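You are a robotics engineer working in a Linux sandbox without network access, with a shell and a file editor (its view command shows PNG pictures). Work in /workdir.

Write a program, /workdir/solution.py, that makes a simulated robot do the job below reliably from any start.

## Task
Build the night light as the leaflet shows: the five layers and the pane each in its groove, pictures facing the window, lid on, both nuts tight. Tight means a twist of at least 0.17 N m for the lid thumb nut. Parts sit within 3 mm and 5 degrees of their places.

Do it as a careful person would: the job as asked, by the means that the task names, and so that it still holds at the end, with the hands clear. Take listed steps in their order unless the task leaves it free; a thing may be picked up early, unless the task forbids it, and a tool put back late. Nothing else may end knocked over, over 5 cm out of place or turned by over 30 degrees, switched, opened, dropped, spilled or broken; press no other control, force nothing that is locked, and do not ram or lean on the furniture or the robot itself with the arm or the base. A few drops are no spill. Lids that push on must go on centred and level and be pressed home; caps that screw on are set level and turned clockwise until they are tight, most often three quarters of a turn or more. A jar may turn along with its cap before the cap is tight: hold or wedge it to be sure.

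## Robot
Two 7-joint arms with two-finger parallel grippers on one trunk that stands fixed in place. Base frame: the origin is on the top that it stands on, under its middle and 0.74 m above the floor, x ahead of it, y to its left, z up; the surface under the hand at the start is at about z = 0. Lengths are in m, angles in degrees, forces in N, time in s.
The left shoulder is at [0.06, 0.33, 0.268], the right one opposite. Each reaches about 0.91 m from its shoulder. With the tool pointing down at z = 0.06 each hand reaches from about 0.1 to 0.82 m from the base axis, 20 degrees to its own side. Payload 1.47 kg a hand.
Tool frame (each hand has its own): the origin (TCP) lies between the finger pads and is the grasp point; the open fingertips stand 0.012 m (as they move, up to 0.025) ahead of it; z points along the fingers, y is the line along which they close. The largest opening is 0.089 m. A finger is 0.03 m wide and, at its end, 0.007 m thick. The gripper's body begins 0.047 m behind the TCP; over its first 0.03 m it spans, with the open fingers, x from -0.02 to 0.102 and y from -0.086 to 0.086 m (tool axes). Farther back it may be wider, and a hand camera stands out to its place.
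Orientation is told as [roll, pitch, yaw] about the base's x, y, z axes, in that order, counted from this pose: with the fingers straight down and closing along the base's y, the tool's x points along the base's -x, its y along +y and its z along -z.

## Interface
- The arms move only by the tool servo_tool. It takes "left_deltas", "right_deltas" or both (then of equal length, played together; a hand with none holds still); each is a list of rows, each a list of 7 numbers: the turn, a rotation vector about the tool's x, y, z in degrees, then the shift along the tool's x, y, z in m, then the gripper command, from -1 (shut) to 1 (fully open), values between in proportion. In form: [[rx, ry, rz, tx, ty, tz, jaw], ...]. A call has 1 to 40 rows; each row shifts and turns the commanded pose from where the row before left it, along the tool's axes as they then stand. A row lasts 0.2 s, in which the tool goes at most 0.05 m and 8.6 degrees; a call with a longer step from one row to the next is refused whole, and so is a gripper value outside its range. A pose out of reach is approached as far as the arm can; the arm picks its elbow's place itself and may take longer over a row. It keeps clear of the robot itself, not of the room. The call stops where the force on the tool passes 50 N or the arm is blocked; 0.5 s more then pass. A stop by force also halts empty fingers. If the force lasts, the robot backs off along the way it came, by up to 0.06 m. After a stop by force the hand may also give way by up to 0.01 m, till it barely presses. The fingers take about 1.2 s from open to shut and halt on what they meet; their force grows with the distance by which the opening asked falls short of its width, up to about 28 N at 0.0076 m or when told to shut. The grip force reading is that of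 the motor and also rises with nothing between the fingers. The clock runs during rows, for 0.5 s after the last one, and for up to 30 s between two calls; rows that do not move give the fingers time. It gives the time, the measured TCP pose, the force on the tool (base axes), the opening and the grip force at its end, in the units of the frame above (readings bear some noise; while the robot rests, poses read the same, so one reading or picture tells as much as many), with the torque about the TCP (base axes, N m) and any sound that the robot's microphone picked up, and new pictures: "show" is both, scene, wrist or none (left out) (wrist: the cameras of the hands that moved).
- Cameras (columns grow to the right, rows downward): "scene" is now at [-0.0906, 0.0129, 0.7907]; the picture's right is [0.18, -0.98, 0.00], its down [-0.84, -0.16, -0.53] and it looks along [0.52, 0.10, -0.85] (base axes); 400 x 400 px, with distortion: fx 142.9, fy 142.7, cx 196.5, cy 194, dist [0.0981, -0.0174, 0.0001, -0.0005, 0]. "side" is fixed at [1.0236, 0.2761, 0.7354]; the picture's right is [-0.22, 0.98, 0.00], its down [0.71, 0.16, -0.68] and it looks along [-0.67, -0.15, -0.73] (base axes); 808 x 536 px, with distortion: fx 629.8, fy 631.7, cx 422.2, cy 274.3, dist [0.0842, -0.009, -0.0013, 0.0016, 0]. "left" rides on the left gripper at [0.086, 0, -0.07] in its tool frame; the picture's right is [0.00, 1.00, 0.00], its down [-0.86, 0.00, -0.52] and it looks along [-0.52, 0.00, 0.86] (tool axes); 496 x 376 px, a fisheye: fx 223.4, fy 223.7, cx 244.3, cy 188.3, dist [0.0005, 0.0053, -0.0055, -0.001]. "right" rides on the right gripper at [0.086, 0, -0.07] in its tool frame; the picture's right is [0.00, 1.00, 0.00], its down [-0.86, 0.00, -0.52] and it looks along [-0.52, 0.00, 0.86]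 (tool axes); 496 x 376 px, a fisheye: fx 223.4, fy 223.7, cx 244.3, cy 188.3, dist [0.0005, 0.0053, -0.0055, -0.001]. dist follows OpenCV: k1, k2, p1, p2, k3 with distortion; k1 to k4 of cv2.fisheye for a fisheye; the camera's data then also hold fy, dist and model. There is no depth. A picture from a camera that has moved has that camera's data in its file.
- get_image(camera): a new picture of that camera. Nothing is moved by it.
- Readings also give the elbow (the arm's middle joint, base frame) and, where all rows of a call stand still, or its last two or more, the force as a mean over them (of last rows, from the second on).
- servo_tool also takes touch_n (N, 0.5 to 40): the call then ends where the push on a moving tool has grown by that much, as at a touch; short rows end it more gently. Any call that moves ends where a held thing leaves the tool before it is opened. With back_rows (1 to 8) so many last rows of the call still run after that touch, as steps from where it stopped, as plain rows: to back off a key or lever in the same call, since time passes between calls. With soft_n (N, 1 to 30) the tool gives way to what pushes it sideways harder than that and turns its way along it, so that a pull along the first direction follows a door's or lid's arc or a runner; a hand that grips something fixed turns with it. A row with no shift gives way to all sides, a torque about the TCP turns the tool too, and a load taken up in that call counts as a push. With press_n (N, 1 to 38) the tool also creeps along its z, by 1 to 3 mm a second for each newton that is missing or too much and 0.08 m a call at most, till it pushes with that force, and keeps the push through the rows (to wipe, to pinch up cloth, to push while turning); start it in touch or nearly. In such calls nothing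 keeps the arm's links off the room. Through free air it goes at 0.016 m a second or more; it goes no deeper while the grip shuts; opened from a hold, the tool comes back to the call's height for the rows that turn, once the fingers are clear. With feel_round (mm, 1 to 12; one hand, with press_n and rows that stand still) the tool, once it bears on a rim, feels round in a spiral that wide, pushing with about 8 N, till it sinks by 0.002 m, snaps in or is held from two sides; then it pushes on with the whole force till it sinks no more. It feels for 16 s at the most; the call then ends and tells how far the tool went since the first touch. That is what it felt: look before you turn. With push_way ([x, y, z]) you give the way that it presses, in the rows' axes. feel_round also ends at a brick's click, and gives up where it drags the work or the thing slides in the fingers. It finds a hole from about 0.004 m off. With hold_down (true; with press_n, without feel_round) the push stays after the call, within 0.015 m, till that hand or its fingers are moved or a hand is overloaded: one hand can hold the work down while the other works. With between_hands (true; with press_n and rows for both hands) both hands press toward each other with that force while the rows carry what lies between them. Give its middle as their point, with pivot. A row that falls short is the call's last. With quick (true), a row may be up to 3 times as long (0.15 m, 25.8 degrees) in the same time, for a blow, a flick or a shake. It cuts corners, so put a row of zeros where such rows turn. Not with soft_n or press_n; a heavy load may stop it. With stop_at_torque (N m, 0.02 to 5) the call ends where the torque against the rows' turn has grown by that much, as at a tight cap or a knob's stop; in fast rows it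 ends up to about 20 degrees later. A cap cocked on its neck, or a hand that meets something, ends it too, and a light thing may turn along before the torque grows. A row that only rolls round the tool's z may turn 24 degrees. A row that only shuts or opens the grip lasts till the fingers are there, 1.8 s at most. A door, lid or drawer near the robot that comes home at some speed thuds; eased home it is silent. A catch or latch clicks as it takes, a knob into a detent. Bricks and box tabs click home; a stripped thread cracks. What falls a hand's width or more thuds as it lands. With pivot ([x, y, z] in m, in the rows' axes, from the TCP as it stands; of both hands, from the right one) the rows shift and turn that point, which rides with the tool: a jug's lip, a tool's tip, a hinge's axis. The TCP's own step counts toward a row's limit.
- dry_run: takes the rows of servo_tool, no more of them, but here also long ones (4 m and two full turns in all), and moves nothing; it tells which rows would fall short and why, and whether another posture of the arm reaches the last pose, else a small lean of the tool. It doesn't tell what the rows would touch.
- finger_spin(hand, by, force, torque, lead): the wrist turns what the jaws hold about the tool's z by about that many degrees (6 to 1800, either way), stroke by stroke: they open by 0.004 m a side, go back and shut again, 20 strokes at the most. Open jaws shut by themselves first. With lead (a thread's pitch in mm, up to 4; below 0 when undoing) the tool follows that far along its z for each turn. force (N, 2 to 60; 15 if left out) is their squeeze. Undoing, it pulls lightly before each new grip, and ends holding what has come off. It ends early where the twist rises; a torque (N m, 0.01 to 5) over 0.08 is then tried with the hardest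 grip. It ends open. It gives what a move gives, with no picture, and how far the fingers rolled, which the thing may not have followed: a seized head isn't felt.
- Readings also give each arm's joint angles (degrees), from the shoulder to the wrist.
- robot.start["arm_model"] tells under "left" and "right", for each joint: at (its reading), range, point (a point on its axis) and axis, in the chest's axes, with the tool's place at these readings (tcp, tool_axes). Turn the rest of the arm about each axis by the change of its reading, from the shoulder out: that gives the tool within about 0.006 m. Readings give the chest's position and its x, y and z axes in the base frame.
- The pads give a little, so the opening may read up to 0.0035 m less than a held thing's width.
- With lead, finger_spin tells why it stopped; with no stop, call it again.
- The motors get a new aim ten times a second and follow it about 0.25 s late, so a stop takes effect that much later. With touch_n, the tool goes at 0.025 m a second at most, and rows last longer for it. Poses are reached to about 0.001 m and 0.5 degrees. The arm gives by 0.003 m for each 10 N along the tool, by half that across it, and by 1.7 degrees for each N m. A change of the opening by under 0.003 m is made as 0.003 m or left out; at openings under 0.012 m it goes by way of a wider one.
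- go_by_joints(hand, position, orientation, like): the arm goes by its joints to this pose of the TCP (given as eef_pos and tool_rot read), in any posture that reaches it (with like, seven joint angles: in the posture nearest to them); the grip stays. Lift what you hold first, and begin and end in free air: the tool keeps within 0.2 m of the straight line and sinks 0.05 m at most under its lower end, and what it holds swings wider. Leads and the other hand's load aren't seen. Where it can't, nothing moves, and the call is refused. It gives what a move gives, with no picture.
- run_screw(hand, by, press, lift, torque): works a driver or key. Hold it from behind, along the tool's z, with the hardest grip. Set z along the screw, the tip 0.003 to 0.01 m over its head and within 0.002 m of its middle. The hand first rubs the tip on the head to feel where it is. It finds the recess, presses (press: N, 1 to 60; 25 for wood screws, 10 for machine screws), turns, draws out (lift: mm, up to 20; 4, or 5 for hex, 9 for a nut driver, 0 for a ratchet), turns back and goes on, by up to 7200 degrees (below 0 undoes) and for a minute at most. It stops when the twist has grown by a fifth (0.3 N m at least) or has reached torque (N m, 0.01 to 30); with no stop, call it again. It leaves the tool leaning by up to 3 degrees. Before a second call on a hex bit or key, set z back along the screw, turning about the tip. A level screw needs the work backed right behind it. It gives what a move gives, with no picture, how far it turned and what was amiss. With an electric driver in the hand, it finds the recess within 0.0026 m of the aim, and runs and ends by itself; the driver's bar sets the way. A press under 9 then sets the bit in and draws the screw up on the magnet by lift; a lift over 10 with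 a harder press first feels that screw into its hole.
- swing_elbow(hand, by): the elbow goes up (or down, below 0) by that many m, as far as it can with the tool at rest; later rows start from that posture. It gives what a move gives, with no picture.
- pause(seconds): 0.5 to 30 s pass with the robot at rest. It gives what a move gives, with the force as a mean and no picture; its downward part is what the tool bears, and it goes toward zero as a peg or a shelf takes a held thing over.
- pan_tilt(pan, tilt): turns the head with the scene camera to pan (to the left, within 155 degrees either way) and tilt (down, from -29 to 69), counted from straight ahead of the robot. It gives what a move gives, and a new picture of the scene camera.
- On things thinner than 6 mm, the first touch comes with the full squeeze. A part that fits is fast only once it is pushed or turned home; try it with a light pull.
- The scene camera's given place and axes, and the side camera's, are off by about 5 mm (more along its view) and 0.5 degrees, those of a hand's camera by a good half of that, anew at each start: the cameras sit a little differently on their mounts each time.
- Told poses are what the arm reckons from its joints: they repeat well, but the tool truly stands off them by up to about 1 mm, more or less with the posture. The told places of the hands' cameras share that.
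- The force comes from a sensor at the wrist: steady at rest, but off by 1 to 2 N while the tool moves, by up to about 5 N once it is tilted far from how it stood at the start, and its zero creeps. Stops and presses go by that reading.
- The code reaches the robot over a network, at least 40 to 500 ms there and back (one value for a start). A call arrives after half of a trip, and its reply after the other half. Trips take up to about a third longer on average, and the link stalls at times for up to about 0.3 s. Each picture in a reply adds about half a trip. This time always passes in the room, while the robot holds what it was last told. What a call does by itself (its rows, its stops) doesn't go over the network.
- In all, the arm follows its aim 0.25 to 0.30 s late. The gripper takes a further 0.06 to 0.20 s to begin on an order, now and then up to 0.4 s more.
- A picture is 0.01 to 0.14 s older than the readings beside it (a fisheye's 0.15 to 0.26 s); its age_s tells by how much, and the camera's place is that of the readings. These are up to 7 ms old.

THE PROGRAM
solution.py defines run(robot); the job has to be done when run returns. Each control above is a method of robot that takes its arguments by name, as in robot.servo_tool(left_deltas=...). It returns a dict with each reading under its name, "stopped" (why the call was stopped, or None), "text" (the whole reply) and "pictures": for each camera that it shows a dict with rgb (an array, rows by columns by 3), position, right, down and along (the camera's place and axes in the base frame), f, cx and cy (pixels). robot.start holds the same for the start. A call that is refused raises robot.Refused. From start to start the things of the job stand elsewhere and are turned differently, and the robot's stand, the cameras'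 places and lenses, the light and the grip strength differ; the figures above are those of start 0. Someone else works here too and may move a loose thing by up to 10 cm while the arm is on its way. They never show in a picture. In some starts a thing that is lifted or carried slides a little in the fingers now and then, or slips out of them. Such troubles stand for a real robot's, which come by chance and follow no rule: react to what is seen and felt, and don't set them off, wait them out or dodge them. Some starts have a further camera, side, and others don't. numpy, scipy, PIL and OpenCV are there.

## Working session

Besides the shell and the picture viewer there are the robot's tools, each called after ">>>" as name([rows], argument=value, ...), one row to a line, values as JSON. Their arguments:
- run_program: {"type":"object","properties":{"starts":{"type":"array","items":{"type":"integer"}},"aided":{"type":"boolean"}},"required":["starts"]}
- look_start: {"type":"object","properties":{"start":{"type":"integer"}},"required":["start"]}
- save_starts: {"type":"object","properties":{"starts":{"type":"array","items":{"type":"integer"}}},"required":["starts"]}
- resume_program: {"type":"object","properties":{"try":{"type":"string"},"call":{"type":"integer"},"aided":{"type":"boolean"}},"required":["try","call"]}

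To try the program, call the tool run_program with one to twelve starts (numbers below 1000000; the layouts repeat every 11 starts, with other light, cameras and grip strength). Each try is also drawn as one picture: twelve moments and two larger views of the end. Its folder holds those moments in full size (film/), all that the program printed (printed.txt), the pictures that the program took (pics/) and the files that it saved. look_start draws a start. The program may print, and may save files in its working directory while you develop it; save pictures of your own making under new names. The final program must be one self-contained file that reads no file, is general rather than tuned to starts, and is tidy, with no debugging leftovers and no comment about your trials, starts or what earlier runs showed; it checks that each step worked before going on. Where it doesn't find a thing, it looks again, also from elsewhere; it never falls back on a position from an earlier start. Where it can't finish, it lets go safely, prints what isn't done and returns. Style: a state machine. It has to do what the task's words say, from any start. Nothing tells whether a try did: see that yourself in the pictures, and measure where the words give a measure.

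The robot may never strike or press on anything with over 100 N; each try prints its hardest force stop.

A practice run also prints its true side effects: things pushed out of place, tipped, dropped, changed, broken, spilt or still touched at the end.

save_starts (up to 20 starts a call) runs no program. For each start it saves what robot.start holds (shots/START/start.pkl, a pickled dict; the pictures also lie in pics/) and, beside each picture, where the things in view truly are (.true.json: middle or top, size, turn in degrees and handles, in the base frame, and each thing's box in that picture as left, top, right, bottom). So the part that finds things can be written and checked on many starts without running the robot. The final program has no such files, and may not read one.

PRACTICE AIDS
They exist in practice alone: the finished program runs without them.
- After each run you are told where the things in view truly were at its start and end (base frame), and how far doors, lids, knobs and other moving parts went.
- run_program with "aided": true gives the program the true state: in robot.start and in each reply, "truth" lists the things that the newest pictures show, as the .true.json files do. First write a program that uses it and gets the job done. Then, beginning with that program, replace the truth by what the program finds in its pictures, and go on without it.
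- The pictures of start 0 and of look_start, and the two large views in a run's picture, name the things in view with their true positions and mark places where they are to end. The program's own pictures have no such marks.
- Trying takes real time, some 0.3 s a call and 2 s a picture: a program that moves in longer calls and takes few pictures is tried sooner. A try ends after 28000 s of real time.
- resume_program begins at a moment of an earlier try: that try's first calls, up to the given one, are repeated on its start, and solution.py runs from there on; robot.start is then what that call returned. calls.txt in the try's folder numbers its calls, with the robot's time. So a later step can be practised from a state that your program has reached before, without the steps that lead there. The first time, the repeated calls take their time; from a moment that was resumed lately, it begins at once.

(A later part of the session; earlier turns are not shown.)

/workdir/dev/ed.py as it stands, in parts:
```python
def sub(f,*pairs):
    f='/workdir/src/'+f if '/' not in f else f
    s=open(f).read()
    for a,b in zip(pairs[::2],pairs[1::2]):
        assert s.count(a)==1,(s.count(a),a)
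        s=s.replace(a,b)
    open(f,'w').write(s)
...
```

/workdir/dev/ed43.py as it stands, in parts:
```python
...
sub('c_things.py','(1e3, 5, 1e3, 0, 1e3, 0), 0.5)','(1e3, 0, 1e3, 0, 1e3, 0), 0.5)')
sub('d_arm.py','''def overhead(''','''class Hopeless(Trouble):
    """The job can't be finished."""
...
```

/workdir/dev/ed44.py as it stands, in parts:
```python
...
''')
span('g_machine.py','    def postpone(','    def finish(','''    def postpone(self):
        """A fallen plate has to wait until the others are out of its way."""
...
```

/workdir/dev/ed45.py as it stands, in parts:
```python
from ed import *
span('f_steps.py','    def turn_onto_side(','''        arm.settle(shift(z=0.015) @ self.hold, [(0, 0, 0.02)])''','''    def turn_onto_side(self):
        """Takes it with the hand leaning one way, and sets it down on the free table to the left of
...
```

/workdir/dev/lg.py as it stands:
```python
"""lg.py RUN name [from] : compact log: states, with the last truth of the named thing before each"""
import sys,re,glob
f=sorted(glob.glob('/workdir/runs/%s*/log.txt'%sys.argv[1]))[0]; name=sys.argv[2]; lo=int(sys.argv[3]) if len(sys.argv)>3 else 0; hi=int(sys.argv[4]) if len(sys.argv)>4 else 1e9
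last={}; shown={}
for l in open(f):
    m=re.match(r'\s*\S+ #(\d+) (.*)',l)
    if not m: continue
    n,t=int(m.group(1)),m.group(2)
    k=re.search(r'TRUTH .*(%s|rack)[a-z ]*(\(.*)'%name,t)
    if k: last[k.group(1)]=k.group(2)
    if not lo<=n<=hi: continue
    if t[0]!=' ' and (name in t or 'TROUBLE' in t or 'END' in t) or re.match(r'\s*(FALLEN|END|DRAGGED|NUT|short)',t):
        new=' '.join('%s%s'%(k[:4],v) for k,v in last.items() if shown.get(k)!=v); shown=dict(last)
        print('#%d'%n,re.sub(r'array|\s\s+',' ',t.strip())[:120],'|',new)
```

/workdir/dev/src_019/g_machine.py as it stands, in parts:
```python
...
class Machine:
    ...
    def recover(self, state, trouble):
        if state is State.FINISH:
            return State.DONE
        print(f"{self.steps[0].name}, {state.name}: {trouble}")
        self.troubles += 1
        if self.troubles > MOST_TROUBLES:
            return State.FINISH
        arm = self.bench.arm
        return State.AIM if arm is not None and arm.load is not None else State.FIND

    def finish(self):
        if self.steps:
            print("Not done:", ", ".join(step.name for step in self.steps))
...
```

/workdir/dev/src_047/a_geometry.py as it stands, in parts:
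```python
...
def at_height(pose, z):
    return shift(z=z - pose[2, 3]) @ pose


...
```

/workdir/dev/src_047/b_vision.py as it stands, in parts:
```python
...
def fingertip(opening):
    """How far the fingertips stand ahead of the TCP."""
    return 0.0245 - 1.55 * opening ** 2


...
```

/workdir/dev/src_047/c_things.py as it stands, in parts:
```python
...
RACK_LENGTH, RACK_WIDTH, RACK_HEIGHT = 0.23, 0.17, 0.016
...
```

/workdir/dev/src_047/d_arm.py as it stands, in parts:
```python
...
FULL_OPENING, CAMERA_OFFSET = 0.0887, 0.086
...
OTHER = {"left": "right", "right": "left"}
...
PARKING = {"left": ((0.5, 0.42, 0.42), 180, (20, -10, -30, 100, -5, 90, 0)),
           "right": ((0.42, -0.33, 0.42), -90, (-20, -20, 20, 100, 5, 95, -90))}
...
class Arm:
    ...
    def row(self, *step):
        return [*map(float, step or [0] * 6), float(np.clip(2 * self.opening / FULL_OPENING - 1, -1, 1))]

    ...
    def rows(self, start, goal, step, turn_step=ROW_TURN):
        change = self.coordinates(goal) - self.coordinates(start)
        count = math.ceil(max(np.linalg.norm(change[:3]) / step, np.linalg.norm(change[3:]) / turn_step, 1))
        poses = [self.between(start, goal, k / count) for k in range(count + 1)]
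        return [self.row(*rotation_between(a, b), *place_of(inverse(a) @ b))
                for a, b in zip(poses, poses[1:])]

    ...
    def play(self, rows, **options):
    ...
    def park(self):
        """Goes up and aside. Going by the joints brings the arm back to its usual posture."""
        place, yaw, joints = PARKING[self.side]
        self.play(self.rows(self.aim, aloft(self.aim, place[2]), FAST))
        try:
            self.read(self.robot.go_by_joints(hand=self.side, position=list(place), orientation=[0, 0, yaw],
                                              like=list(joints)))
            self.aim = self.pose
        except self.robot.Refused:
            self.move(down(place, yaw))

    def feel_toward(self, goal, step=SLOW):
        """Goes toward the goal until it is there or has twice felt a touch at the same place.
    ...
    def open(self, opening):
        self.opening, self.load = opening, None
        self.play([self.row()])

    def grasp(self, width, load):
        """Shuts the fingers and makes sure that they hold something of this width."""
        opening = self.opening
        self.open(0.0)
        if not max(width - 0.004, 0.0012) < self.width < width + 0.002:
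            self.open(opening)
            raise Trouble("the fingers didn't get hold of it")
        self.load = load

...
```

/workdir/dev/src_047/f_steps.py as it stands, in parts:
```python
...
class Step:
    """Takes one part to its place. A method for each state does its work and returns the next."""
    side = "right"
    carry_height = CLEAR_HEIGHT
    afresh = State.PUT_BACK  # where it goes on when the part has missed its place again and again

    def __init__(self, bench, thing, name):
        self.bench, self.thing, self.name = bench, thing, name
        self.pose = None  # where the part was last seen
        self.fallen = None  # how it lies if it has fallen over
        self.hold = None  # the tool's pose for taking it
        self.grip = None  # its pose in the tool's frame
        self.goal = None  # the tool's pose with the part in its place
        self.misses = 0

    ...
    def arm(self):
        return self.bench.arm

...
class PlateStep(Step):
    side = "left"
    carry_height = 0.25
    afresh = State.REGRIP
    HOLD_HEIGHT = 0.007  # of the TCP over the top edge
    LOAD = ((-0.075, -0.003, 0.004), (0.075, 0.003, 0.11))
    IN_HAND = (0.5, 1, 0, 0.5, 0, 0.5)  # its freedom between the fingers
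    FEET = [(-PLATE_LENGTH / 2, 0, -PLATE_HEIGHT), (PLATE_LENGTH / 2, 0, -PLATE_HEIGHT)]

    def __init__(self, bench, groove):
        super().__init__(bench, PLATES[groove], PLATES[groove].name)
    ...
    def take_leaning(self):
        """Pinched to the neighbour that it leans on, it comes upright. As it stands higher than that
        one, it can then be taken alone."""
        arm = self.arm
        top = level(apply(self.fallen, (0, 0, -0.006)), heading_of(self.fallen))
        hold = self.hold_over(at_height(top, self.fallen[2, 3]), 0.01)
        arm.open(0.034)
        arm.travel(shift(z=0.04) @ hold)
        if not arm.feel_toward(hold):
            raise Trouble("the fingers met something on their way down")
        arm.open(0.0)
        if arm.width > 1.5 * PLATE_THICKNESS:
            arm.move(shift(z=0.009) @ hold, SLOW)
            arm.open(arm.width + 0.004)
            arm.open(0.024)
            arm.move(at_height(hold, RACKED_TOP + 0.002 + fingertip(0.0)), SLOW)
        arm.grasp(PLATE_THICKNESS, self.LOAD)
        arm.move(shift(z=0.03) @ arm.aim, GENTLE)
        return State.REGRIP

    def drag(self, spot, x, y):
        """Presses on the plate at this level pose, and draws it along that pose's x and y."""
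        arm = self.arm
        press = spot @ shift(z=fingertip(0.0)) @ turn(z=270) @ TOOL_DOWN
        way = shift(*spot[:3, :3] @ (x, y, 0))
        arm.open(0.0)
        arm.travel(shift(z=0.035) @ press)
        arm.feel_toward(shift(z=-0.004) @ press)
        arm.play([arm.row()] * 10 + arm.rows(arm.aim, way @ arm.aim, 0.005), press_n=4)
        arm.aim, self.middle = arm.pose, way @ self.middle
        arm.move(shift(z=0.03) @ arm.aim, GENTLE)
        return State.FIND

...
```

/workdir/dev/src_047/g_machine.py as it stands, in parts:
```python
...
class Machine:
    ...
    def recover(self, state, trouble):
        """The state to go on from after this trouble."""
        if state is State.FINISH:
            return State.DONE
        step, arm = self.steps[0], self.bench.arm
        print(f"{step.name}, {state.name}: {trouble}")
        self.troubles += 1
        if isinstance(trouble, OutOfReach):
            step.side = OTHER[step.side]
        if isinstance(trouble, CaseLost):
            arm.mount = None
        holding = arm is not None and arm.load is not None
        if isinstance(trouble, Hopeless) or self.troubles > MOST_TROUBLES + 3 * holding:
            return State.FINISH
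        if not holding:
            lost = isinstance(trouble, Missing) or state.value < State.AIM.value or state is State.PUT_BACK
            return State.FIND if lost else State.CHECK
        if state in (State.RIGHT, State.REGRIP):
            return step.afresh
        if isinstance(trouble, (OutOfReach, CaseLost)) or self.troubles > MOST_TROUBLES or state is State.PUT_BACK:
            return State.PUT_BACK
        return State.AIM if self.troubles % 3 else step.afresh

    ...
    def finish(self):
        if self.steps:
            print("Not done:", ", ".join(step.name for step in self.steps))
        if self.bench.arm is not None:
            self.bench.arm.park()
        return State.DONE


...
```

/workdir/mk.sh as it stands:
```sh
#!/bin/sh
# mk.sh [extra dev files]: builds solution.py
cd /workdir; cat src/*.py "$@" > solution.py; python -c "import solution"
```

```bash
cd /workdir; awk '{n=substr($2,2)+0; if (n>=183 && n<=203) print}' runs/048_start108/log.txt | cut -c1-230; python dev/lg.py 048 meadow | grep -v "END \[\|FIND | $\|RIGHT | $" | head -60
```

```text
 644.3 #183     jaws 0.024 0.024 T 0.02
 648.2 #187   look 30 left [623.1 172.  188.1] y179.7 r[-0.1  0. ]
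 648.2 #187     fit meadow layer [30] [658.2 164.5 102.8] y-0.4 r[0. 0.] sup 0.36 
 650.5 #190   look 31 left [624.5 267.  200.7] y-180.0 r[-0.1  0.1]
 653.9 #193   look 32 left [624.1 107.6 201. ] y-180.0 r[-0.1  0.1]
 653.9 #193   FALLEN (array([671.1, 189.1,  17.2]), 'tilt 90 head -0 top', array([671., 239.,  17.]))
 653.9 #193 meadow layer RIGHT
 653.9 #193     fit rack [30, 31, 32] [669.9 130.6  16. ] y-0.3 r[0. 0.] sup 0.88 
 653.9 #193     fit rack [30, 31, 32] [669.9 130.6  16. ] y-0.3 r[0. 0.] sup 0.88 
 653.9 #193     fit rack [30, 31, 32] [669.9 130.6  16. ] y-0.3 r[0. 0.] sup 0.88 
 653.9 #193   END [670.5 245.6  16. ] y-0.3 r[0. 0.] neighbour -1.000
 664.8 #194     jaws 0.0 0.0 T 0.03
 672.1 #197     stop [0.6762, 0.1638, 0.052] [0.6, -0.3, -89.9] F [2.8, 2.5, 3.8] [-0.24, 0.29, 0.01] w 0.0 J7 93.7 stopped in row 13 (left hand): the force on the tool changed by as much as was asked; the commanded pose now lies 
 672.1 #197       TRUTH meadow layer (0.652, 0.222, 0.019) -148.0 92
 672.1 #197       TRUTH layer rack (0.67, 0.13, 0.008) 180.0 0
 672.8 #198     stop [0.6684, 0.1582, 0.0405] [-0.6, -0.1, -90.5] F [-1.1, 0.8, 2.4] [-0.02, -0.05, 0.05] w 0.0 J7 93.7 stopped in row 1 (left hand): the force on the tool changed by as much as was asked; the commanded pose now li
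 672.8 #198       TRUTH meadow layer (0.651, 0.23, 0.018) -142.0 90
 674.0 #199     stop [0.6706, 0.1578, 0.0403] [0.3, 0.1, -90.0] F [-1.4, 0.8, 2.4] [-0.09, -0.02, 0.0] w 0.0 J7 94.3 stopped in row 2 (left hand): the force on the tool changed by as much as was asked; the commanded pose now lies 
 674.0 #199       TRUTH meadow layer (0.651, 0.23, 0.017) -142.0 90
 675.0 #200     stop [0.6708, 0.1579, 0.0404] [-0.2, 0.0, -90.5] F [-0.1, 0.4, -0.1] [-0.07, -0.05, 0.03] w 0.0 J7 93.8 stopped in row 1 (left hand): the force on the tool changed by as much as was asked; the commanded pose now li
 675.0 #200       TRUTH meadow layer (0.651, 0.23, 0.018) -142.0 90
 675.0 #200     felt False [670.8 157.9  40.4] y-90.5 r[ 0.  -0.2] goal z 37.6
 679.0 #201       TRUTH meadow layer (0.65, 0.255, 0.017) -142.0 90
 679.0 #201       TRUTH layer rack (0.671, 0.153, 0.008) -180.0 0
 680.4 #202       TRUTH meadow layer (0.649, 0.258, 0.018) -143.0 90
 680.4 #202       TRUTH layer rack (0.671, 0.154, 0.008) -180.0 0
 680.4 #202   DRAGGED [670.9 158.4  17.1] y-0.3 r[0. 0.] -0.001 0.032
 680.4 #202 meadow layer FIND
 681.7 #203     jaws 0.024 0.024 T 0.01
#0 meadow layer FIND | mead(0.671, 0.134, 0.045) 180.0 53 rack(0.67, 0.115, 0.008) 180.0 0
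#10 FALLEN ( ([669.9, 133.6, 44.9]), 'tilt 53 head -0 top',  ([670., 94., 75.])) | 
#10 meadow layer POSTPONE | 
#40 meadow layer FIND | mead(0.671, 0.12, 0.018) 180.0 90 rack(0.67, 0.111, 0.008) 180.0 0
#50 FALLEN ( ([669.9, 120.1, 17.2]), 'tilt 90 head -0 top',  ([670., 71., 17.])) | 
#57 DRAGGED [670.1 150.8 17. ] y-0.4 r[0. 0.] -0.000 0.057 | mead(0.673, 0.171, 0.018) 179.0 90 rack(0.67, 0.112, 0.008) 180.0 0
#68 FALLEN ( ([671.5, 171. , 17.2]), 'tilt 90 head -1 top',  ([671., 121., 17.])) | 
#75 DRAGGED [671. 140.3 17.1] y-0.4 r[0. 0.] -0.002 0.031 | mead(0.659, 0.167, 0.018) -180.0 90 rack(0.67, 0.131, 0.008) 180.0 0
#86 FALLEN ( ([658.3, 166.7, 17.9]), 'tilt 90 head 0 top',  ([659., 117., 18.])) | 
#93 DRAGGED [658.1 197.3 17.8] y-0.3 r[0. 0.] 0.012 0.029 | mead(0.669, 0.186, 0.018) -180.0 90
#104 FALLEN ( ([668.6, 185.9, 16.9]), 'tilt 90 head 0 top',  ([669., 136., 17.])) | 
#111 DRAGGED [668.7 155.2 17. ] y-0.3 r[0. 0.] 0.002 0.035 | mead(0.671, 0.196, 0.018) -180.0 90
#122 FALLEN ( ([670.3, 196. , 17.4]), 'tilt 91 head 0 top',  ([670., 146., 17.])) | 
#129 DRAGGED [670.3 165.3 17.1] y-0.3 r[0. 0.] -0.000 0.026 | mead(0.673, 0.205, 0.018) -180.0 90
#140 FALLEN ( ([671.5, 204.8, 17.2]), 'tilt 90 head 0 top',  ([672., 155., 17.])) | 
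#147 DRAGGED [671.6 174.1 17.1] y-0.3 r[0. 0.] -0.001 0.016 | mead(0.673, 0.214, 0.018) -180.0 90
#158 FALLEN ( ([671.9, 213.7, 17.4]), 'tilt 91 head 0 top',  ([672., 164., 17.])) | 
#171 meadow layer REGRIP | mead(0.673, 0.19, 0.098) -180.0 140
#182 meadow layer FIND | mead(0.672, 0.189, 0.018) 180.0 90
#193 FALLEN ( ([671.1, 189.1, 17.2]), 'tilt 90 head -0 top',  ([671., 239., 17.])) | 
#202 DRAGGED [670.9 158.4 17.1] y-0.3 r[0. 0.] -0.001 0.032 | mead(0.649, 0.258, 0.018) -143.0 90 rack(0.671, 0.154, 0.008) -180.0 0
#213 FALLEN ( ([649.4, 258. , 18.9]), 'tilt 89 head 37 top',  ([620., 298., 20.])) | 
#222 TROUBLE the left hand didn't get where it should -> FIND | mead(0.649, 0.263, 0.053) -143.0 44 rack(0.672, 0.152, 0.008) -180.0 0
#258 short [0.5726, 0.1461, 0.2003] [-0.1, 0.1, -108.3] [37.7, 64.1, 24.4, 23.9, -21.7, 93.7, -24.4] | mead(0.498, 0.421, 0.369) -180.0 0
#259 short [0.5707, 0.1452, 0.2059] [-0.1, 0.1, -108.2] [38.0, 63.6, 23.4, 23.7, -20.8, 94.3, -24.6] | 
#273 FALLEN None | mead(0.374, 0.145, 0.089) 66.0 165
#336 short [0.5307, 0.1609, 0.2581] [-0.4, 0.1, -139.7] [40.7, 61.1, 30.6, 20.1, -26.6, 101.0, 10.8] | 
#337 short [0.5295, 0.1604, 0.2615] [-0.4, 0.1, -139.6] [39.9, 58.7, 28.7, 24.0, -24.2, 99.6, 11.0] | 
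#351 FALLEN None | 
#438 short [0.5303, 0.1622, 0.2562] [-0.1, 0.1, -139.7] [39.8, 59.2, 29.7, 24.3, -25.4, 99.2, 11.5] | 
#439 short [0.53, 0.1603, 0.2603] [-0.1, 0.1, -139.7] [39.5, 58.5, 29.8, 24.9, -25.4, 99.2, 11.5] | 
#453 FALLEN None | 
#516 short [0.531, 0.1612, 0.2557] [-0.1, 0.0, -139.8] [39.9, 59.7, 30.1, 23.4, -25.9, 99.5, 11.3] | 
#517 short [0.5307, 0.16, 0.2613] [0.0, 0.2, -139.7] [40.4, 59.8, 29.3, 22.1, -25.5, 100.4, 10.9] | 
#531 FALLEN None | 
#591 TROUBLE the left hand finds no meadow layer within its reach -> FINISH | 
#591 meadow layer FINISH | 
#593 END cpu 184 | 
```

```bash
cd /workdir; for r in 041 043 044 048 049 042; do echo == $r; grep -h -B6 "DRAGGED" runs/${r}_*/log.txt | grep "felt\|DRAGGED" | cut -c1-130; done
```

```text
== 041
 313.4 #15     felt False [673.9 193.1  42.6] y-90.0 r[ 0.  -0.1] goal z 37.4
 317.0 #16   DRAGGED [674.4 193.3  16.9] y0.1 r[0. 0.] -0.004 0.019
 349.1 #32     felt False [666.3 149.3  42.7] y-89.7 r[ 0.1 -0.4] goal z 37.5
 353.2 #33   DRAGGED [666.2 148.   17. ] y0.1 r[0. 0.] 0.004 0.028
 447.2 #84     felt False [672.3 165.4  42.6] y-89.7 r[ 0.  -0.4] goal z 37.1
 450.7 #85   DRAGGED [672.1 165.2  16.6] y0.1 r[0. 0.] 0.003 0.012
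== 043
 289.6 #15     felt False [658.8 169.4  43.9] y-90.7 r[0.1 0. ] goal z 35.7
 294.0 #16   DRAGGED [658.7 170.1  15.2] y-0.2 r[0. 0.] 0.013 0.040
 319.8 #32     felt True [680.  145.1  44.1] y-90.4 r[-0.1  0.3] goal z 42.7
 323.8 #33   DRAGGED [680.2 144.7  22.2] y-0.2 r[0. 0.] -0.010 0.029
== 044
 353.3 #135     felt False [664.2 -21.   43.2] y-85.7 r[ 0.1 -0. ] goal z 35.2
 366.1 #137   DRAGGED [664.2 -20.6  14.7] y4.3 r[0. 0.] 0.000 0.230
 401.9 #153     felt False [639.8 143.8  43.7] y-85.6 r[ 0.1 -0.3] goal z 38.7
 405.9 #154   DRAGGED [640.  142.7  18.2] y4.3 r[0. 0.] 0.011 0.028
 508.9 #205     felt False [647.7 147.7  43.7] y-85.2 r[-0.1 -0.1] goal z 38.4
 512.7 #206   DRAGGED [647.  147.7  17.9] y4.5 r[0. 0.] 0.001 0.024
== 048
 397.9 #55     felt False [670.3 151.2  43.4] y-90.6 r[ 0.1 -0.1] goal z 37.5
 404.0 #57   DRAGGED [670.1 150.8  17. ] y-0.4 r[0. 0.] -0.000 0.057
 434.8 #73     felt False [671.1 140.2  40.3] y-90.5 r[0.  0.1] goal z 37.6
 440.1 #75   DRAGGED [671.  140.3  17.1] y-0.4 r[0. 0.] -0.002 0.031
 470.7 #91     felt False [657.7 198.   43.3] y-90.0 r[ 0.  -0.3] goal z 38.3
 476.0 #93   DRAGGED [658.1 197.3  17.8] y-0.3 r[0. 0.] 0.012 0.029
 507.3 #109     felt False [669.1 156.1  43.6] y-90.4 r[0.2 0. ] goal z 37.5
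 512.6 #111   DRAGGED [668.7 155.2  17. ] y-0.3 r[0. 0.] 0.002 0.035
 544.0 #127     felt False [670.4 165.5  43.3] y-90.2 r[ 0.  -0.1] goal z 37.6
 548.9 #129   DRAGGED [670.3 165.3  17.1] y-0.3 r[0. 0.] -0.000 0.026
 579.7 #145     felt False [672.2 173.3  43.5] y-90.4 r[-0.2  0.1] goal z 37.6
 584.4 #147   DRAGGED [671.6 174.1  17.1] y-0.3 r[0. 0.] -0.001 0.016
 675.0 #200     felt False [670.8 157.9  40.4] y-90.5 r[ 0.  -0.2] goal z 37.6
 680.4 #202   DRAGGED [670.9 158.4  17.1] y-0.3 r[0. 0.] -0.001 0.032
== 049
== 042
 336.6 #14     felt True [670.  158.5  47.6] y-90.0 r[-0.1 -0.1] goal z 47.0
 341.5 #15   DRAGGED [670.1 158.2  26.5] y-0.1 r[0. 0.] -0.000 0.057
 373.6 #31     felt True [670.8 159.4  47.7] y-90.1 r[-0.1  0.1] goal z 47.0
 378.6 #32   DRAGGED [670.1 159.   26.5] y-0.2 r[0. 0.] -0.000 0.057
 411.4 #48     felt True [669.8 160.4  47.5] y-90.1 r[ 0.2 -0. ] goal z 47.0
 416.3 #49   DRAGGED [670.6 159.6  26.5] y-0.2 r[0. 0.] -0.000 0.057
 448.2 #65     felt True [671.9 161.9  47.8] y-90.3 r[0.1 0.1] goal z 47.0
 453.2 #66   DRAGGED [671.1 161.   26.5] y-0.3 r[0. 0.] -0.001 0.057
 484.0 #82     felt True [670.9 162.8  47.7] y-90.4 r[ 0.2 -0.1] goal z 47.0
 488.9 #83   DRAGGED [671.8 162.1  26.5] y-0.4 r[0. 0.] -0.001 0.057
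 520.0 #99     felt True [672.4 171.6  47.4] y-90.3 r[-0.2 -0.1] goal z 47.1
 525.0 #100   DRAGGED [672.2 171.1  26.6] y-0.2 r[0. 0.] -0.001 0.057
 555.8 #116     felt True [672.6 172.3  47.7] y-90.3 r[0.1 0. ] goal z 47.1
 560.8 #117   DRAGGED [672.5 171.7  26.6] y-0.2 r[0. 0.] -0.001 0.057
 592.9 #133     felt True [673.  173.   47.7] y-90.1 r[-0.2 -0.2] goal z 47.4
 597.9 #134   DRAGGED [672.9 172.7  26.9] y-0.3 r[0. 0.] -0.001 0.058
 628.7 #150     felt True [673.1 173.5  47.7] y-90.4 r[0.2 0.2] goal z 47.2
 633.7 #151   DRAGGED [672.8 173.9  26.7] y-0.4 r[0. 0.] -0.001 0.058
 665.1 #167     felt True [673.  175.7  47.6] y-90.4 r[ 0.  -0.1] goal z 47.1
 670.0 #168   DRAGGED [673.1 175.   26.6] y-0.4 r[0. 0.] -0.001 0.058
 703.7 #184     felt True [672.8 176.8  47.5] y-90.5 r[0.3 0.2] goal z 46.8
 708.7 #185   DRAGGED [673.2 175.9  26.3] y-0.4 r[0. 0.] -0.001 0.057
 739.6 #201     felt True [673.1 177.3  47.6] y-90.5 r[0.1 0.2] goal z 46.9
 744.5 #202   DRAGGED [673.3 176.5  26.4] y-0.5 r[0. 0.] -0.001 0.057
 776.0 #218     felt True [673.6 177.6  47.7] y-90.6 r[-0.1  0.2] goal z 46.8
 780.9 #219   DRAGGED [673.6 177.5  26.3] y-0.5 r[0. 0.] -0.001 0.057
 812.6 #235     felt True [674.1 179.   47.7] y-90.5 r[-0.1 -0.1] goal z 47.2
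 817.6 #236   DRAGGED [673.8 178.6  26.7] y-0.6 r[0. 0.] -0.001 0.057
 848.5 #252     felt True [673.6 180.3  47.7] y-90.6 r[ 0.2 -0.1] goal z 47.1
 853.5 #253   DRAGGED [673.9 179.5  26.6] y-0.7 r[0. 0.] -0.001 0.058
```

```bash
cd /workdir/dev; python - <<'E'
from ed import *
sub('f_steps.py',
'''        arm.play([arm.row()] * 10 + arm.rows(arm.aim, way @ arm.aim, 0.005), press_n=4)
        arm.aim, self.middle = arm.pose, way @ self.middle
''','''        touches_rack = abs(arm.height - fingertip(0.0) - RACK_HEIGHT) < 0.001
        if not touches_rack:
            arm.play([arm.row()] * 10 + arm.rows(arm.aim, way @ arm.aim, 0.005), press_n=4)
            arm.aim, self.middle = arm.pose, way @ self.middle
''',
'''        arm.open(0.0)
        for degrees in range(10, 51, 10):
''','''        arm.open(0.0)
        arm.load = self.LOAD
        for degrees in range(10, 51, 10):
''',
'''    side = "right"
    carry_height''','''    sides = ("right", "left")  # the hands that may take it, the first choice first
    carry_height''',
'''    side = "left"
    carry_height''','''    sides = ("left",)
    carry_height''',
'''        self.pose = None  # where the part was last seen
''','''        self.side = self.sides[0]
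        self.pose = None  # where the part was last seen
''')
sub('g_machine.py',
'''        if isinstance(trouble, OutOfReach):
''','''        if isinstance(trouble, OutOfReach) and OTHER[step.side] in step.sides:
''',
'''        if self.bench.arm is not None:
            self.bench.arm.park()
''','''        arm = self.bench.arm
        if arm is not None:
            arm.let_go()
            arm.park()
''',
'''        holding = arm is not None and arm.load is not None
''','''        holding = arm is not None and arm.load is not None
''')
sub('d_arm.py',
'''        place, yaw, joints = PARKING[self.side]
''','''        place, yaw, joints = PARKING[self.side]
        self.let_go()
''',
'''    def grasp(self, width, load):''','''    def let_go(self):
        """Lowers a load until it rests on something, and frees whatever is between the fingers."""
        if self.load is not None:
            self.load = None
            self.feel_toward(at_height(self.pose, fingertip(0.0)), 0.005)
        if self.opening < self.width - 0.001:
            self.open(min(self.width + 0.012, FULL_OPENING))

    def grasp(self, width, load):''')
sub('g_machine.py','''        arm = self.bench.arm
        if arm is not None:
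            arm.let_go()
            arm.park()
''','''        if self.bench.arm is not None:
            self.bench.arm.park()
''')
E
cd ..; grep -n "park()" src/*.py
```

```text
src/e_bench.py:34:            self.arms[OTHER[side]].park()
src/e_bench.py:35:            arm.park()
src/g_machine.py:70:            self.bench.arm.park()
```

```bash
cd /workdir; ./mk.sh dev/debug.py; df -h /workdir | tail -1; du -sh runs
```

```text
/dev/vda        252G  5.3G   76G   7% /
3.7G	runs
```

>>> run_program(starts=[52,53,54,55,56,57,58,59,60,61,62,63])

```text
start 52: the program ran to its end; ended at 711 s after 370 calls; force stops 0; side effects: none; picture: runs/051_start52/film.png
truly, at the start (base frame, m): night light case middle [0.446, 0.155, 0.066], turned -167.0 degrees; sky layer middle [0.652, 0.13, 0.054], turned -176.0 degrees; mountain layer middle [0.661, 0.017, 0.054], turned -176.0 degrees; forest layer middle [0.646, 0.206, 0.054], turned -176.0 degrees; cottage layer middle [0.658, 0.055, 0.054], turned -176.0 degrees; meadow layer middle [0.649, 0.168, 0.054], turned -176.0 degrees; night light pane middle [0.655, 0.093, 0.054], turned -176.0 degrees; lamp lid middle [0.192, 0.085, 0.03], turned 168.0 degrees; lid thumb nut middle [0.255, 0.184, 0.013], turned 78.0 degrees; lid thumb nut middle [0.177, 0.201, 0.013], turned 78.0 degrees; night light leaflet middle [0.381, -0.151, 0.133], turned -179.0 degrees; lamp lid board middle [0.202, 0.129, 0.008], turned 168.0 degrees; layer rack middle [0.653, 0.112, 0.008], turned -176.0 degrees
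truly, at the end (base frame, m): night light case middle [0.444, 0.155, 0.066], turned -168.0 degrees; sky layer middle [0.452, 0.118, 0.062], turned -168.0 degrees; mountain layer middle [0.448, 0.133, 0.062], turned -168.0 degrees; forest layer middle [0.446, 0.148, 0.062], turned -168.0 degrees; cottage layer middle [0.442, 0.163, 0.062], turned -168.0 degrees; meadow layer middle [0.439, 0.177, 0.062], turned -168.0 degrees; night light pane middle [0.435, 0.192, 0.062], turned -168.0 degrees; lamp lid middle [0.444, 0.156, 0.126], turned 12.0 degrees; lid thumb nut middle [0.523, 0.172, 0.127], turned -117.0 degrees; lid thumb nut middle [0.365, 0.138, 0.127], turned 74.0 degrees; night light leaflet middle [0.386, -0.143, 0.133], turned 180.0 degrees

start 53: the program ran to its end; ended at 710 s after 391 calls; force stops 0; side effects: none; picture: runs/051_start53/film.png
truly, at the start (base frame, m): night light case middle [0.451, 0.111, 0.066], turned 155.0 degrees; sky layer middle [0.67, 0.134, 0.054], turned -180.0 degrees; mountain layer middle [0.67, 0.02, 0.054], turned -180.0 degrees; forest layer middle [0.67, 0.21, 0.054], turned -180.0 degrees; cottage layer middle [0.67, 0.058, 0.054], turned -180.0 degrees; meadow layer middle [0.67, 0.172, 0.054], turned -180.0 degrees; night light pane middle [0.67, 0.096, 0.054], turned -180.0 degrees; lamp lid middle [0.183, 0.108, 0.03], turned 173.0 degrees; lid thumb nut middle [0.237, 0.212, 0.013], turned 83.0 degrees; lid thumb nut middle [0.158, 0.222, 0.013], turned 83.0 degrees; night light leaflet middle [0.307, -0.126, 0.133], turned 178.0 degrees; lamp lid board middle [0.189, 0.152, 0.008], turned 173.0 degrees; layer rack middle [0.67, 0.115, 0.008], turned -180.0 degrees
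truly, at the end (base frame, m): night light case middle [0.451, 0.111, 0.066], turned 154.0 degrees; sky layer middle [0.434, 0.077, 0.062], turned 154.0 degrees; mountain layer middle [0.441, 0.09, 0.062], turned 154.0 degrees; forest layer middle [0.447, 0.104, 0.062], turned 154.0 degrees; cottage layer middle [0.455, 0.117, 0.062], turned 154.0 degrees; meadow layer middle [0.461, 0.131, 0.062], turned 154.0 degrees; night light pane middle [0.468, 0.145, 0.062], turned 154.0 degrees; lamp lid middle [0.451, 0.112, 0.126], turned -26.0 degrees; lid thumb nut middle [0.524, 0.076, 0.127], turned -138.0 degrees; lid thumb nut middle [0.378, 0.146, 0.127], turned 39.0 degrees; night light leaflet middle [0.307, -0.126, 0.133], turned 178.0 degrees

start 54: the program ran to its end; ended at 694 s after 382 calls; force stops 0; side effects: none; picture: runs/051_start54/film.png
truly, at the start (base frame, m): night light case middle [0.432, 0.175, 0.066], turned -179.0 degrees; sky layer middle [0.67, 0.134, 0.054], turned -180.0 degrees; mountain layer middle [0.67, 0.02, 0.054], turned -180.0 degrees; forest layer middle [0.67, 0.21, 0.054], turned -180.0 degrees; cottage layer middle [0.67, 0.058, 0.054], turned -180.0 degrees; meadow layer middle [0.67, 0.172, 0.054], turned -180.0 degrees; night light pane middle [0.67, 0.096, 0.054], turned -180.0 degrees; lamp lid middle [0.185, 0.081, 0.03], turned 168.0 degrees; lid thumb nut middle [0.247, 0.18, 0.013], turned 78.0 degrees; lid thumb nut middle [0.169, 0.197, 0.013], turned 78.0 degrees; night light leaflet middle [0.495, -0.138, 0.133], turned 173.0 degrees; lamp lid board middle [0.195, 0.125, 0.008], turned 168.0 degrees
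truly, at the end (base frame, m): night light case middle [0.429, 0.174, 0.066], turned 179.0 degrees; sky layer middle [0.429, 0.137, 0.062], turned 179.0 degrees; mountain layer middle [0.43, 0.152, 0.062], turned 179.0 degrees; forest layer middle [0.429, 0.168, 0.062], turned 179.0 degrees; cottage layer middle [0.429, 0.182, 0.062], turned 179.0 degrees; meadow layer middle [0.43, 0.197, 0.062], turned 179.0 degrees; night light pane middle [0.429, 0.212, 0.062], turned 179.0 degrees; lamp lid middle [0.429, 0.174, 0.126], turned -1.0 degrees; lid thumb nut middle [0.348, 0.175, 0.127], turned 60.0 degrees; lid thumb nut middle [0.51, 0.174, 0.127], turned -120.0 degrees; night light leaflet middle [0.495, -0.138, 0.133], turned 173.0 degrees

start 55: the program ran to its end; ended at 738 s after 397 calls; force stops 0; side effects: none; picture: runs/051_start55/film.png
truly, at the start (base frame, m): night light case middle [0.457, 0.146, 0.066], turned 177.0 degrees; sky layer middle [0.67, 0.134, 0.054], turned 180.0 degrees; mountain layer middle [0.67, 0.02, 0.054], turned -180.0 degrees; forest layer middle [0.67, 0.21, 0.054], turned 180.0 degrees; cottage layer middle [0.67, 0.058, 0.054], turned 180.0 degrees; meadow layer middle [0.67, 0.172, 0.054], turned 180.0 degrees; night light pane middle [0.67, 0.096, 0.054], turned 180.0 degrees; lamp lid middle [0.184, 0.079, 0.03], turned 167.0 degrees; lid thumb nut middle [0.247, 0.178, 0.013], turned 77.0 degrees; lid thumb nut middle [0.168, 0.195, 0.013], turned 77.0 degrees; night light leaflet middle [0.458, -0.155, 0.133], turned 172.0 degrees; lamp lid board middle [0.193, 0.123, 0.008], turned 167.0 degrees
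truly, at the end (base frame, m): night light case middle [0.451, 0.148, 0.066], turned 175.0 degrees; sky layer middle [0.448, 0.111, 0.062], turned 175.0 degrees; mountain layer middle [0.45, 0.126, 0.062], turned 175.0 degrees; forest layer middle [0.45, 0.141, 0.062], turned 176.0 degrees; cottage layer middle [0.452, 0.156, 0.062], turned 175.0 degrees; meadow layer middle [0.452, 0.171, 0.062], turned 175.0 degrees; night light pane middle [0.454, 0.186, 0.062], turned 175.0 degrees; lamp lid middle [0.451, 0.148, 0.126], turned -5.0 degrees; lid thumb nut middle [0.532, 0.142, 0.127], turned -121.0 degrees; lid thumb nut middle [0.37, 0.155, 0.127], turned 47.0 degrees; night light leaflet middle [0.458, -0.155, 0.133], turned 172.0 degrees

start 56: the program ran to its end; ended at 752 s after 424 calls; force stops 0; side effects: none; picture: runs/051_start56/film.png
truly, at the start (base frame, m): night light case middle [0.439, 0.173, 0.066], turned -179.0 degrees; sky layer middle [0.665, 0.138, 0.054], turned -179.0 degrees; mountain layer middle [0.667, 0.024, 0.054], turned -179.0 degrees; forest layer middle [0.664, 0.214, 0.054], turned -179.0 degrees; cottage layer middle [0.666, 0.062, 0.054], turned -179.0 degrees; meadow layer middle [0.664, 0.176, 0.054], turned -179.0 degrees; night light pane middle [0.666, 0.1, 0.054], turned -179.0 degrees; lamp lid middle [0.222, 0.099, 0.03], turned -179.0 degrees; lid thumb nut middle [0.261, 0.209, 0.013], turned 91.0 degrees; lid thumb nut middle [0.181, 0.208, 0.013], turned 91.0 degrees; night light leaflet middle [0.32, -0.144, 0.133], turned 171.0 degrees; lamp lid board middle [0.221, 0.144, 0.008], turned -179.0 degrees
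truly, at the end (base frame, m): night light case middle [0.44, 0.172, 0.066], turned 179.0 degrees; sky layer middle [0.44, 0.134, 0.062], turned 179.0 degrees; mountain layer middle [0.441, 0.149, 0.062], turned 179.0 degrees; forest layer middle [0.439, 0.164, 0.062], turned 179.0 degrees; cottage layer middle [0.44, 0.179, 0.062], turned 179.0 degrees; meadow layer middle [0.441, 0.194, 0.062], turned 179.0 degrees; night light pane middle [0.441, 0.209, 0.062], turned 179.0 degrees; lamp lid middle [0.441, 0.172, 0.126], turned -2.0 degrees; lid thumb nut middle [0.521, 0.17, 0.127], turned -101.0 degrees; lid thumb nut middle [0.359, 0.174, 0.127], turned 70.0 degrees; night light leaflet middle [0.32, -0.144, 0.133], turned 171.0 degrees
cottage layer, PICK: it slipped out of the fingers

start 57: the program ran to its end; ended at 769 s after 405 calls; force stops 0; side effects: none; picture: runs/051_start57/film.png
truly, at the start (base frame, m): night light case middle [0.456, 0.124, 0.066], turned 165.0 degrees; sky layer middle [0.67, 0.134, 0.054], turned 180.0 degrees; mountain layer middle [0.67, 0.02, 0.054], turned -180.0 degrees; forest layer middle [0.67, 0.21, 0.054], turned 180.0 degrees; cottage layer middle [0.67, 0.058, 0.054], turned 180.0 degrees; meadow layer middle [0.67, 0.172, 0.054], turned 180.0 degrees; night light pane middle [0.67, 0.096, 0.054], turned 180.0 degrees; lamp lid middle [0.166, 0.101, 0.03], turned 169.0 degrees; lid thumb nut middle [0.226, 0.201, 0.013], turned 79.0 degrees; lid thumb nut middle [0.148, 0.217, 0.013], turned 79.0 degrees; night light leaflet middle [0.355, -0.159, 0.133], turned 167.0 degrees; lamp lid board middle [0.175, 0.145, 0.008], turned 169.0 degrees; layer rack middle [0.67, 0.115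, 0.008], turned 180.0 degrees
truly, at the end (base frame, m): night light case middle [0.453, 0.124, 0.066], turned 163.0 degrees; sky layer middle [0.442, 0.088, 0.062], turned 163.0 degrees; mountain layer middle [0.447, 0.102, 0.062], turned 162.0 degrees; forest layer middle [0.45, 0.117, 0.062], turned 163.0 degrees; cottage layer middle [0.456, 0.131, 0.062], turned 163.0 degrees; meadow layer middle [0.461, 0.145, 0.062], turned 162.0 degrees; night light pane middle [0.465, 0.16, 0.062], turned 162.0 degrees; lamp lid middle [0.454, 0.124, 0.126], turned -17.0 degrees; lid thumb nut middle [0.531, 0.1, 0.127], turned -134.0 degrees; lid thumb nut middle [0.376, 0.148, 0.127], turned 45.0 degrees; night light leaflet middle [0.355, -0.159, 0.133], turned 167.0 degrees

start 58: the simulator could not run this start; take another

start 59: the program ran to its end; ended at 894 s after 453 calls; force stops 0; side effects: none; picture: runs/051_start59/film.png
truly, at the start (base frame, m): night light case middle [0.453, 0.132, 0.066], turned 150.0 degrees; sky layer middle [0.67, 0.134, 0.054], turned -180.0 degrees; mountain layer middle [0.67, 0.02, 0.054], turned -180.0 degrees; forest layer middle [0.67, 0.21, 0.054], turned -180.0 degrees; cottage layer middle [0.67, 0.058, 0.054], turned -180.0 degrees; meadow layer middle [0.67, 0.172, 0.054], turned -180.0 degrees; night light pane middle [0.67, 0.096, 0.054], turned -180.0 degrees; lamp lid middle [0.206, 0.102, 0.03], turned -171.0 degrees; lid thumb nut middle [0.228, 0.217, 0.013], turned 99.0 degrees; lid thumb nut middle [0.149, 0.204, 0.013], turned 99.0 degrees; night light leaflet middle [0.423, -0.165, 0.133], turned -179.0 degrees; lamp lid board middle [0.199, 0.147, 0.008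], turned -171.0 degrees
truly, at the end (base frame, m): night light case middle [0.453, 0.131, 0.066], turned 149.0 degrees; sky layer middle [0.434, 0.099, 0.062], turned 149.0 degrees; mountain layer middle [0.441, 0.112, 0.062], turned 149.0 degrees; forest layer middle [0.449, 0.125, 0.062], turned 149.0 degrees; cottage layer middle [0.457, 0.137, 0.062], turned 149.0 degrees; meadow layer middle [0.466, 0.151, 0.062], turned 149.0 degrees; night light pane middle [0.473, 0.164, 0.062], turned 149.0 degrees; lamp lid middle [0.453, 0.132, 0.126], turned -31.0 degrees; lid thumb nut middle [0.523, 0.089, 0.127], turned -121.0 degrees; lid thumb nut middle [0.384, 0.173, 0.127], turned 70.0 degrees; night light leaflet middle [0.423, -0.165, 0.133], turned -179.0 degrees
lid, AIM: it doesn't sit in the hand as it should
lid, AIM: it doesn't sit in the hand as it should
lid, AIM: it doesn't sit in the hand as it should

start 60: the program ran to its end; ended at 731 s after 384 calls; force stops 0; side effects: none; picture: runs/051_start60/film.png
truly, at the start (base frame, m): night light case middle [0.449, 0.146, 0.066], turned -167.0 degrees; sky layer middle [0.67, 0.134, 0.054], turned 180.0 degrees; mountain layer middle [0.67, 0.02, 0.054], turned -180.0 degrees; forest layer middle [0.67, 0.21, 0.054], turned 180.0 degrees; cottage layer middle [0.67, 0.058, 0.054], turned 180.0 degrees; meadow layer middle [0.67, 0.172, 0.054], turned 180.0 degrees; night light pane middle [0.67, 0.096, 0.054], turned 180.0 degrees; lamp lid middle [0.18, 0.067, 0.03], turned 171.0 degrees; lid thumb nut middle [0.237, 0.17, 0.013], turned 81.0 degrees; lid thumb nut middle [0.157, 0.182, 0.013], turned 81.0 degrees; night light leaflet middle [0.495, -0.162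, 0.133], turned 171.0 degrees; lamp lid board middle [0.187, 0.112, 0.008], turned 171.0 degrees
truly, at the end (base frame, m): night light case middle [0.439, 0.156, 0.066], turned -177.0 degrees; sky layer middle [0.441, 0.119, 0.062], turned -177.0 degrees; mountain layer middle [0.44, 0.133, 0.062], turned -177.0 degrees; forest layer middle [0.44, 0.149, 0.062], turned -177.0 degrees; cottage layer middle [0.438, 0.164, 0.062], turned -177.0 degrees; meadow layer middle [0.437, 0.179, 0.062], turned -177.0 degrees; night light pane middle [0.437, 0.194, 0.062], turned -177.0 degrees; lamp lid middle [0.439, 0.156, 0.126], turned 3.0 degrees; lid thumb nut middle [0.52, 0.161, 0.127], turned -112.0 degrees; lid thumb nut middle [0.358, 0.151, 0.127], turned 71.0 degrees; night light leaflet middle [0.495, -0.162, 0.133], turned 171.0 degrees

start 61: the program ran to its end; ended at 647 s after 452 calls; force stops 0; side effects: none; picture: runs/051_start61/film.png
truly, at the start (base frame, m): night light case middle [0.457, 0.167, 0.066], turned 176.0 degrees; sky layer middle [0.67, 0.134, 0.054], turned -180.0 degrees; mountain layer middle [0.67, 0.02, 0.054], turned -180.0 degrees; forest layer middle [0.67, 0.21, 0.054], turned -180.0 degrees; cottage layer middle [0.67, 0.058, 0.054], turned -180.0 degrees; meadow layer middle [0.67, 0.172, 0.054], turned -180.0 degrees; night light pane middle [0.67, 0.096, 0.054], turned -180.0 degrees; lamp lid middle [0.229, 0.093, 0.03], turned -165.0 degrees; lid thumb nut middle [0.24, 0.209, 0.013], turned 105.0 degrees; lid thumb nut middle [0.162, 0.189, 0.013], turned 105.0 degrees; night light leaflet middle [0.404, -0.16, 0.133], turned 179.0 degrees; lamp lid board middle [0.218, 0.136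, 0.008], turned -165.0 degrees; layer rack middle [0.67, 0.115, 0.008], turned -180.0 degrees
truly, at the end (base frame, m): night light case middle [0.441, 0.121, 0.066], turned -152.0 degrees; sky layer middle [0.504, 0.063, 0.066], turned 118.0 degrees; mountain layer middle [0.67, 0.02, 0.054], turned -180.0 degrees; forest layer middle [0.67, 0.21, 0.054], turned -180.0 degrees; cottage layer middle [0.67, 0.058, 0.054], turned -180.0 degrees; meadow layer middle [0.67, 0.172, 0.054], turned -180.0 degrees; night light pane middle [0.67, 0.096, 0.054], turned -180.0 degrees; lamp lid middle [0.229, 0.093, 0.03], turned -165.0 degrees; lid thumb nut middle [0.24, 0.209, 0.013], turned 105.0 degrees; lid thumb nut middle [0.162, 0.189, 0.013], turned 105.0 degrees; night light leaflet middle [0.404, -0.16, 0.133], turned 179.0 degrees
sky layer, AIM: it slipped out of the fingers
sky layer, CHECK: it isn't home in its groove
sky layer, FIND: the left hand finds no sky layer within its reach
sky layer, FIND: the left hand finds no sky layer within its reach
sky layer, FIND: the left hand didn't get where it should
sky layer, FIND: the left hand finds no sky layer within its reach
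sky layer, FIND: the left hand didn't get where it should
sky layer, FIND: the left hand finds no sky layer within its reach
sky layer, FIND: the left hand finds no sky layer within its reach
Not done: sky layer, mountain layer, forest layer, cottage layer, meadow layer, pane, lid, first nut, second nut

start 62: the program ran to its end; ended at 822 s after 380 calls; force stops 0; side effects: none; picture: runs/051_start62/film.png
truly, at the start (base frame, m): night light case middle [0.435, 0.118, 0.066], turned 178.0 degrees; sky layer middle [0.67, 0.134, 0.054], turned -180.0 degrees; mountain layer middle [0.67, 0.02, 0.054], turned -180.0 degrees; forest layer middle [0.67, 0.21, 0.054], turned -180.0 degrees; cottage layer middle [0.67, 0.058, 0.054], turned -180.0 degrees; meadow layer middle [0.67, 0.172, 0.054], turned -180.0 degrees; night light pane middle [0.67, 0.096, 0.054], turned -180.0 degrees; lamp lid middle [0.182, 0.103, 0.03], turned 166.0 degrees; lid thumb nut middle [0.247, 0.201, 0.013], turned 76.0 degrees; lid thumb nut middle [0.169, 0.22, 0.013], turned 76.0 degrees; night light leaflet middle [0.407, -0.156, 0.133], turned -179.0 degrees; lamp lid board middle [0.193, 0.147, 0.008], turned 166.0 degrees
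truly, at the end (base frame, m): night light case middle [0.436, 0.117, 0.066], turned 178.0 degrees; sky layer middle [0.435, 0.079, 0.062], turned 178.0 degrees; mountain layer middle [0.434, 0.096, 0.062], turned 178.0 degrees; forest layer middle [0.436, 0.11, 0.062], turned 178.0 degrees; cottage layer middle [0.437, 0.125, 0.062], turned 178.0 degrees; meadow layer middle [0.437, 0.14, 0.062], turned 178.0 degrees; night light pane middle [0.437, 0.155, 0.062], turned 178.0 degrees; lamp lid middle [0.436, 0.117, 0.126], turned -2.0 degrees; lid thumb nut middle [0.355, 0.121, 0.127], turned 52.0 degrees; lid thumb nut middle [0.517, 0.114, 0.127], turned -130.0 degrees; night light leaflet middle [0.407, -0.156, 0.133], turned -179.0 degrees

start 63: the program ran to its end; ended at 845 s after 388 calls; force stops 0; side effects: none; picture: runs/051_start63/film.png
truly, at the start (base frame, m): night light case middle [0.446, 0.155, 0.066], turned -167.0 degrees; sky layer middle [0.652, 0.13, 0.054], turned -176.0 degrees; mountain layer middle [0.661, 0.017, 0.054], turned -176.0 degrees; forest layer middle [0.646, 0.206, 0.054], turned -176.0 degrees; cottage layer middle [0.658, 0.055, 0.054], turned -176.0 degrees; meadow layer middle [0.649, 0.168, 0.054], turned -176.0 degrees; night light pane middle [0.655, 0.093, 0.054], turned -176.0 degrees; lamp lid middle [0.192, 0.085, 0.03], turned 168.0 degrees; lid thumb nut middle [0.255, 0.184, 0.013], turned 78.0 degrees; lid thumb nut middle [0.177, 0.201, 0.013], turned 78.0 degrees; night light leaflet middle [0.381, -0.151, 0.133], turned -179.0 degrees; lamp lid board middle [0.202, 0.129, 0.008], turned 168.0 degrees
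truly, at the end (base frame, m): night light case middle [0.443, 0.153, 0.066], turned -169.0 degrees; sky layer middle [0.45, 0.116, 0.062], turned -169.0 degrees; mountain layer middle [0.447, 0.131, 0.062], turned -169.0 degrees; forest layer middle [0.444, 0.146, 0.062], turned -169.0 degrees; cottage layer middle [0.441, 0.161, 0.062], turned -169.0 degrees; meadow layer middle [0.44, 0.176, 0.062], turned -169.0 degrees; night light pane middle [0.437, 0.191, 0.062], turned -169.0 degrees; lamp lid middle [0.443, 0.153, 0.126], turned 11.0 degrees; lid thumb nut middle [0.363, 0.138, 0.127], turned 69.0 degrees; lid thumb nut middle [0.522, 0.169, 0.127], turned -108.0 degrees; night light leaflet middle [0.385, -0.143, 0.133], turned 179.0 degrees
lid, PICK: it slipped out of the fingers
```

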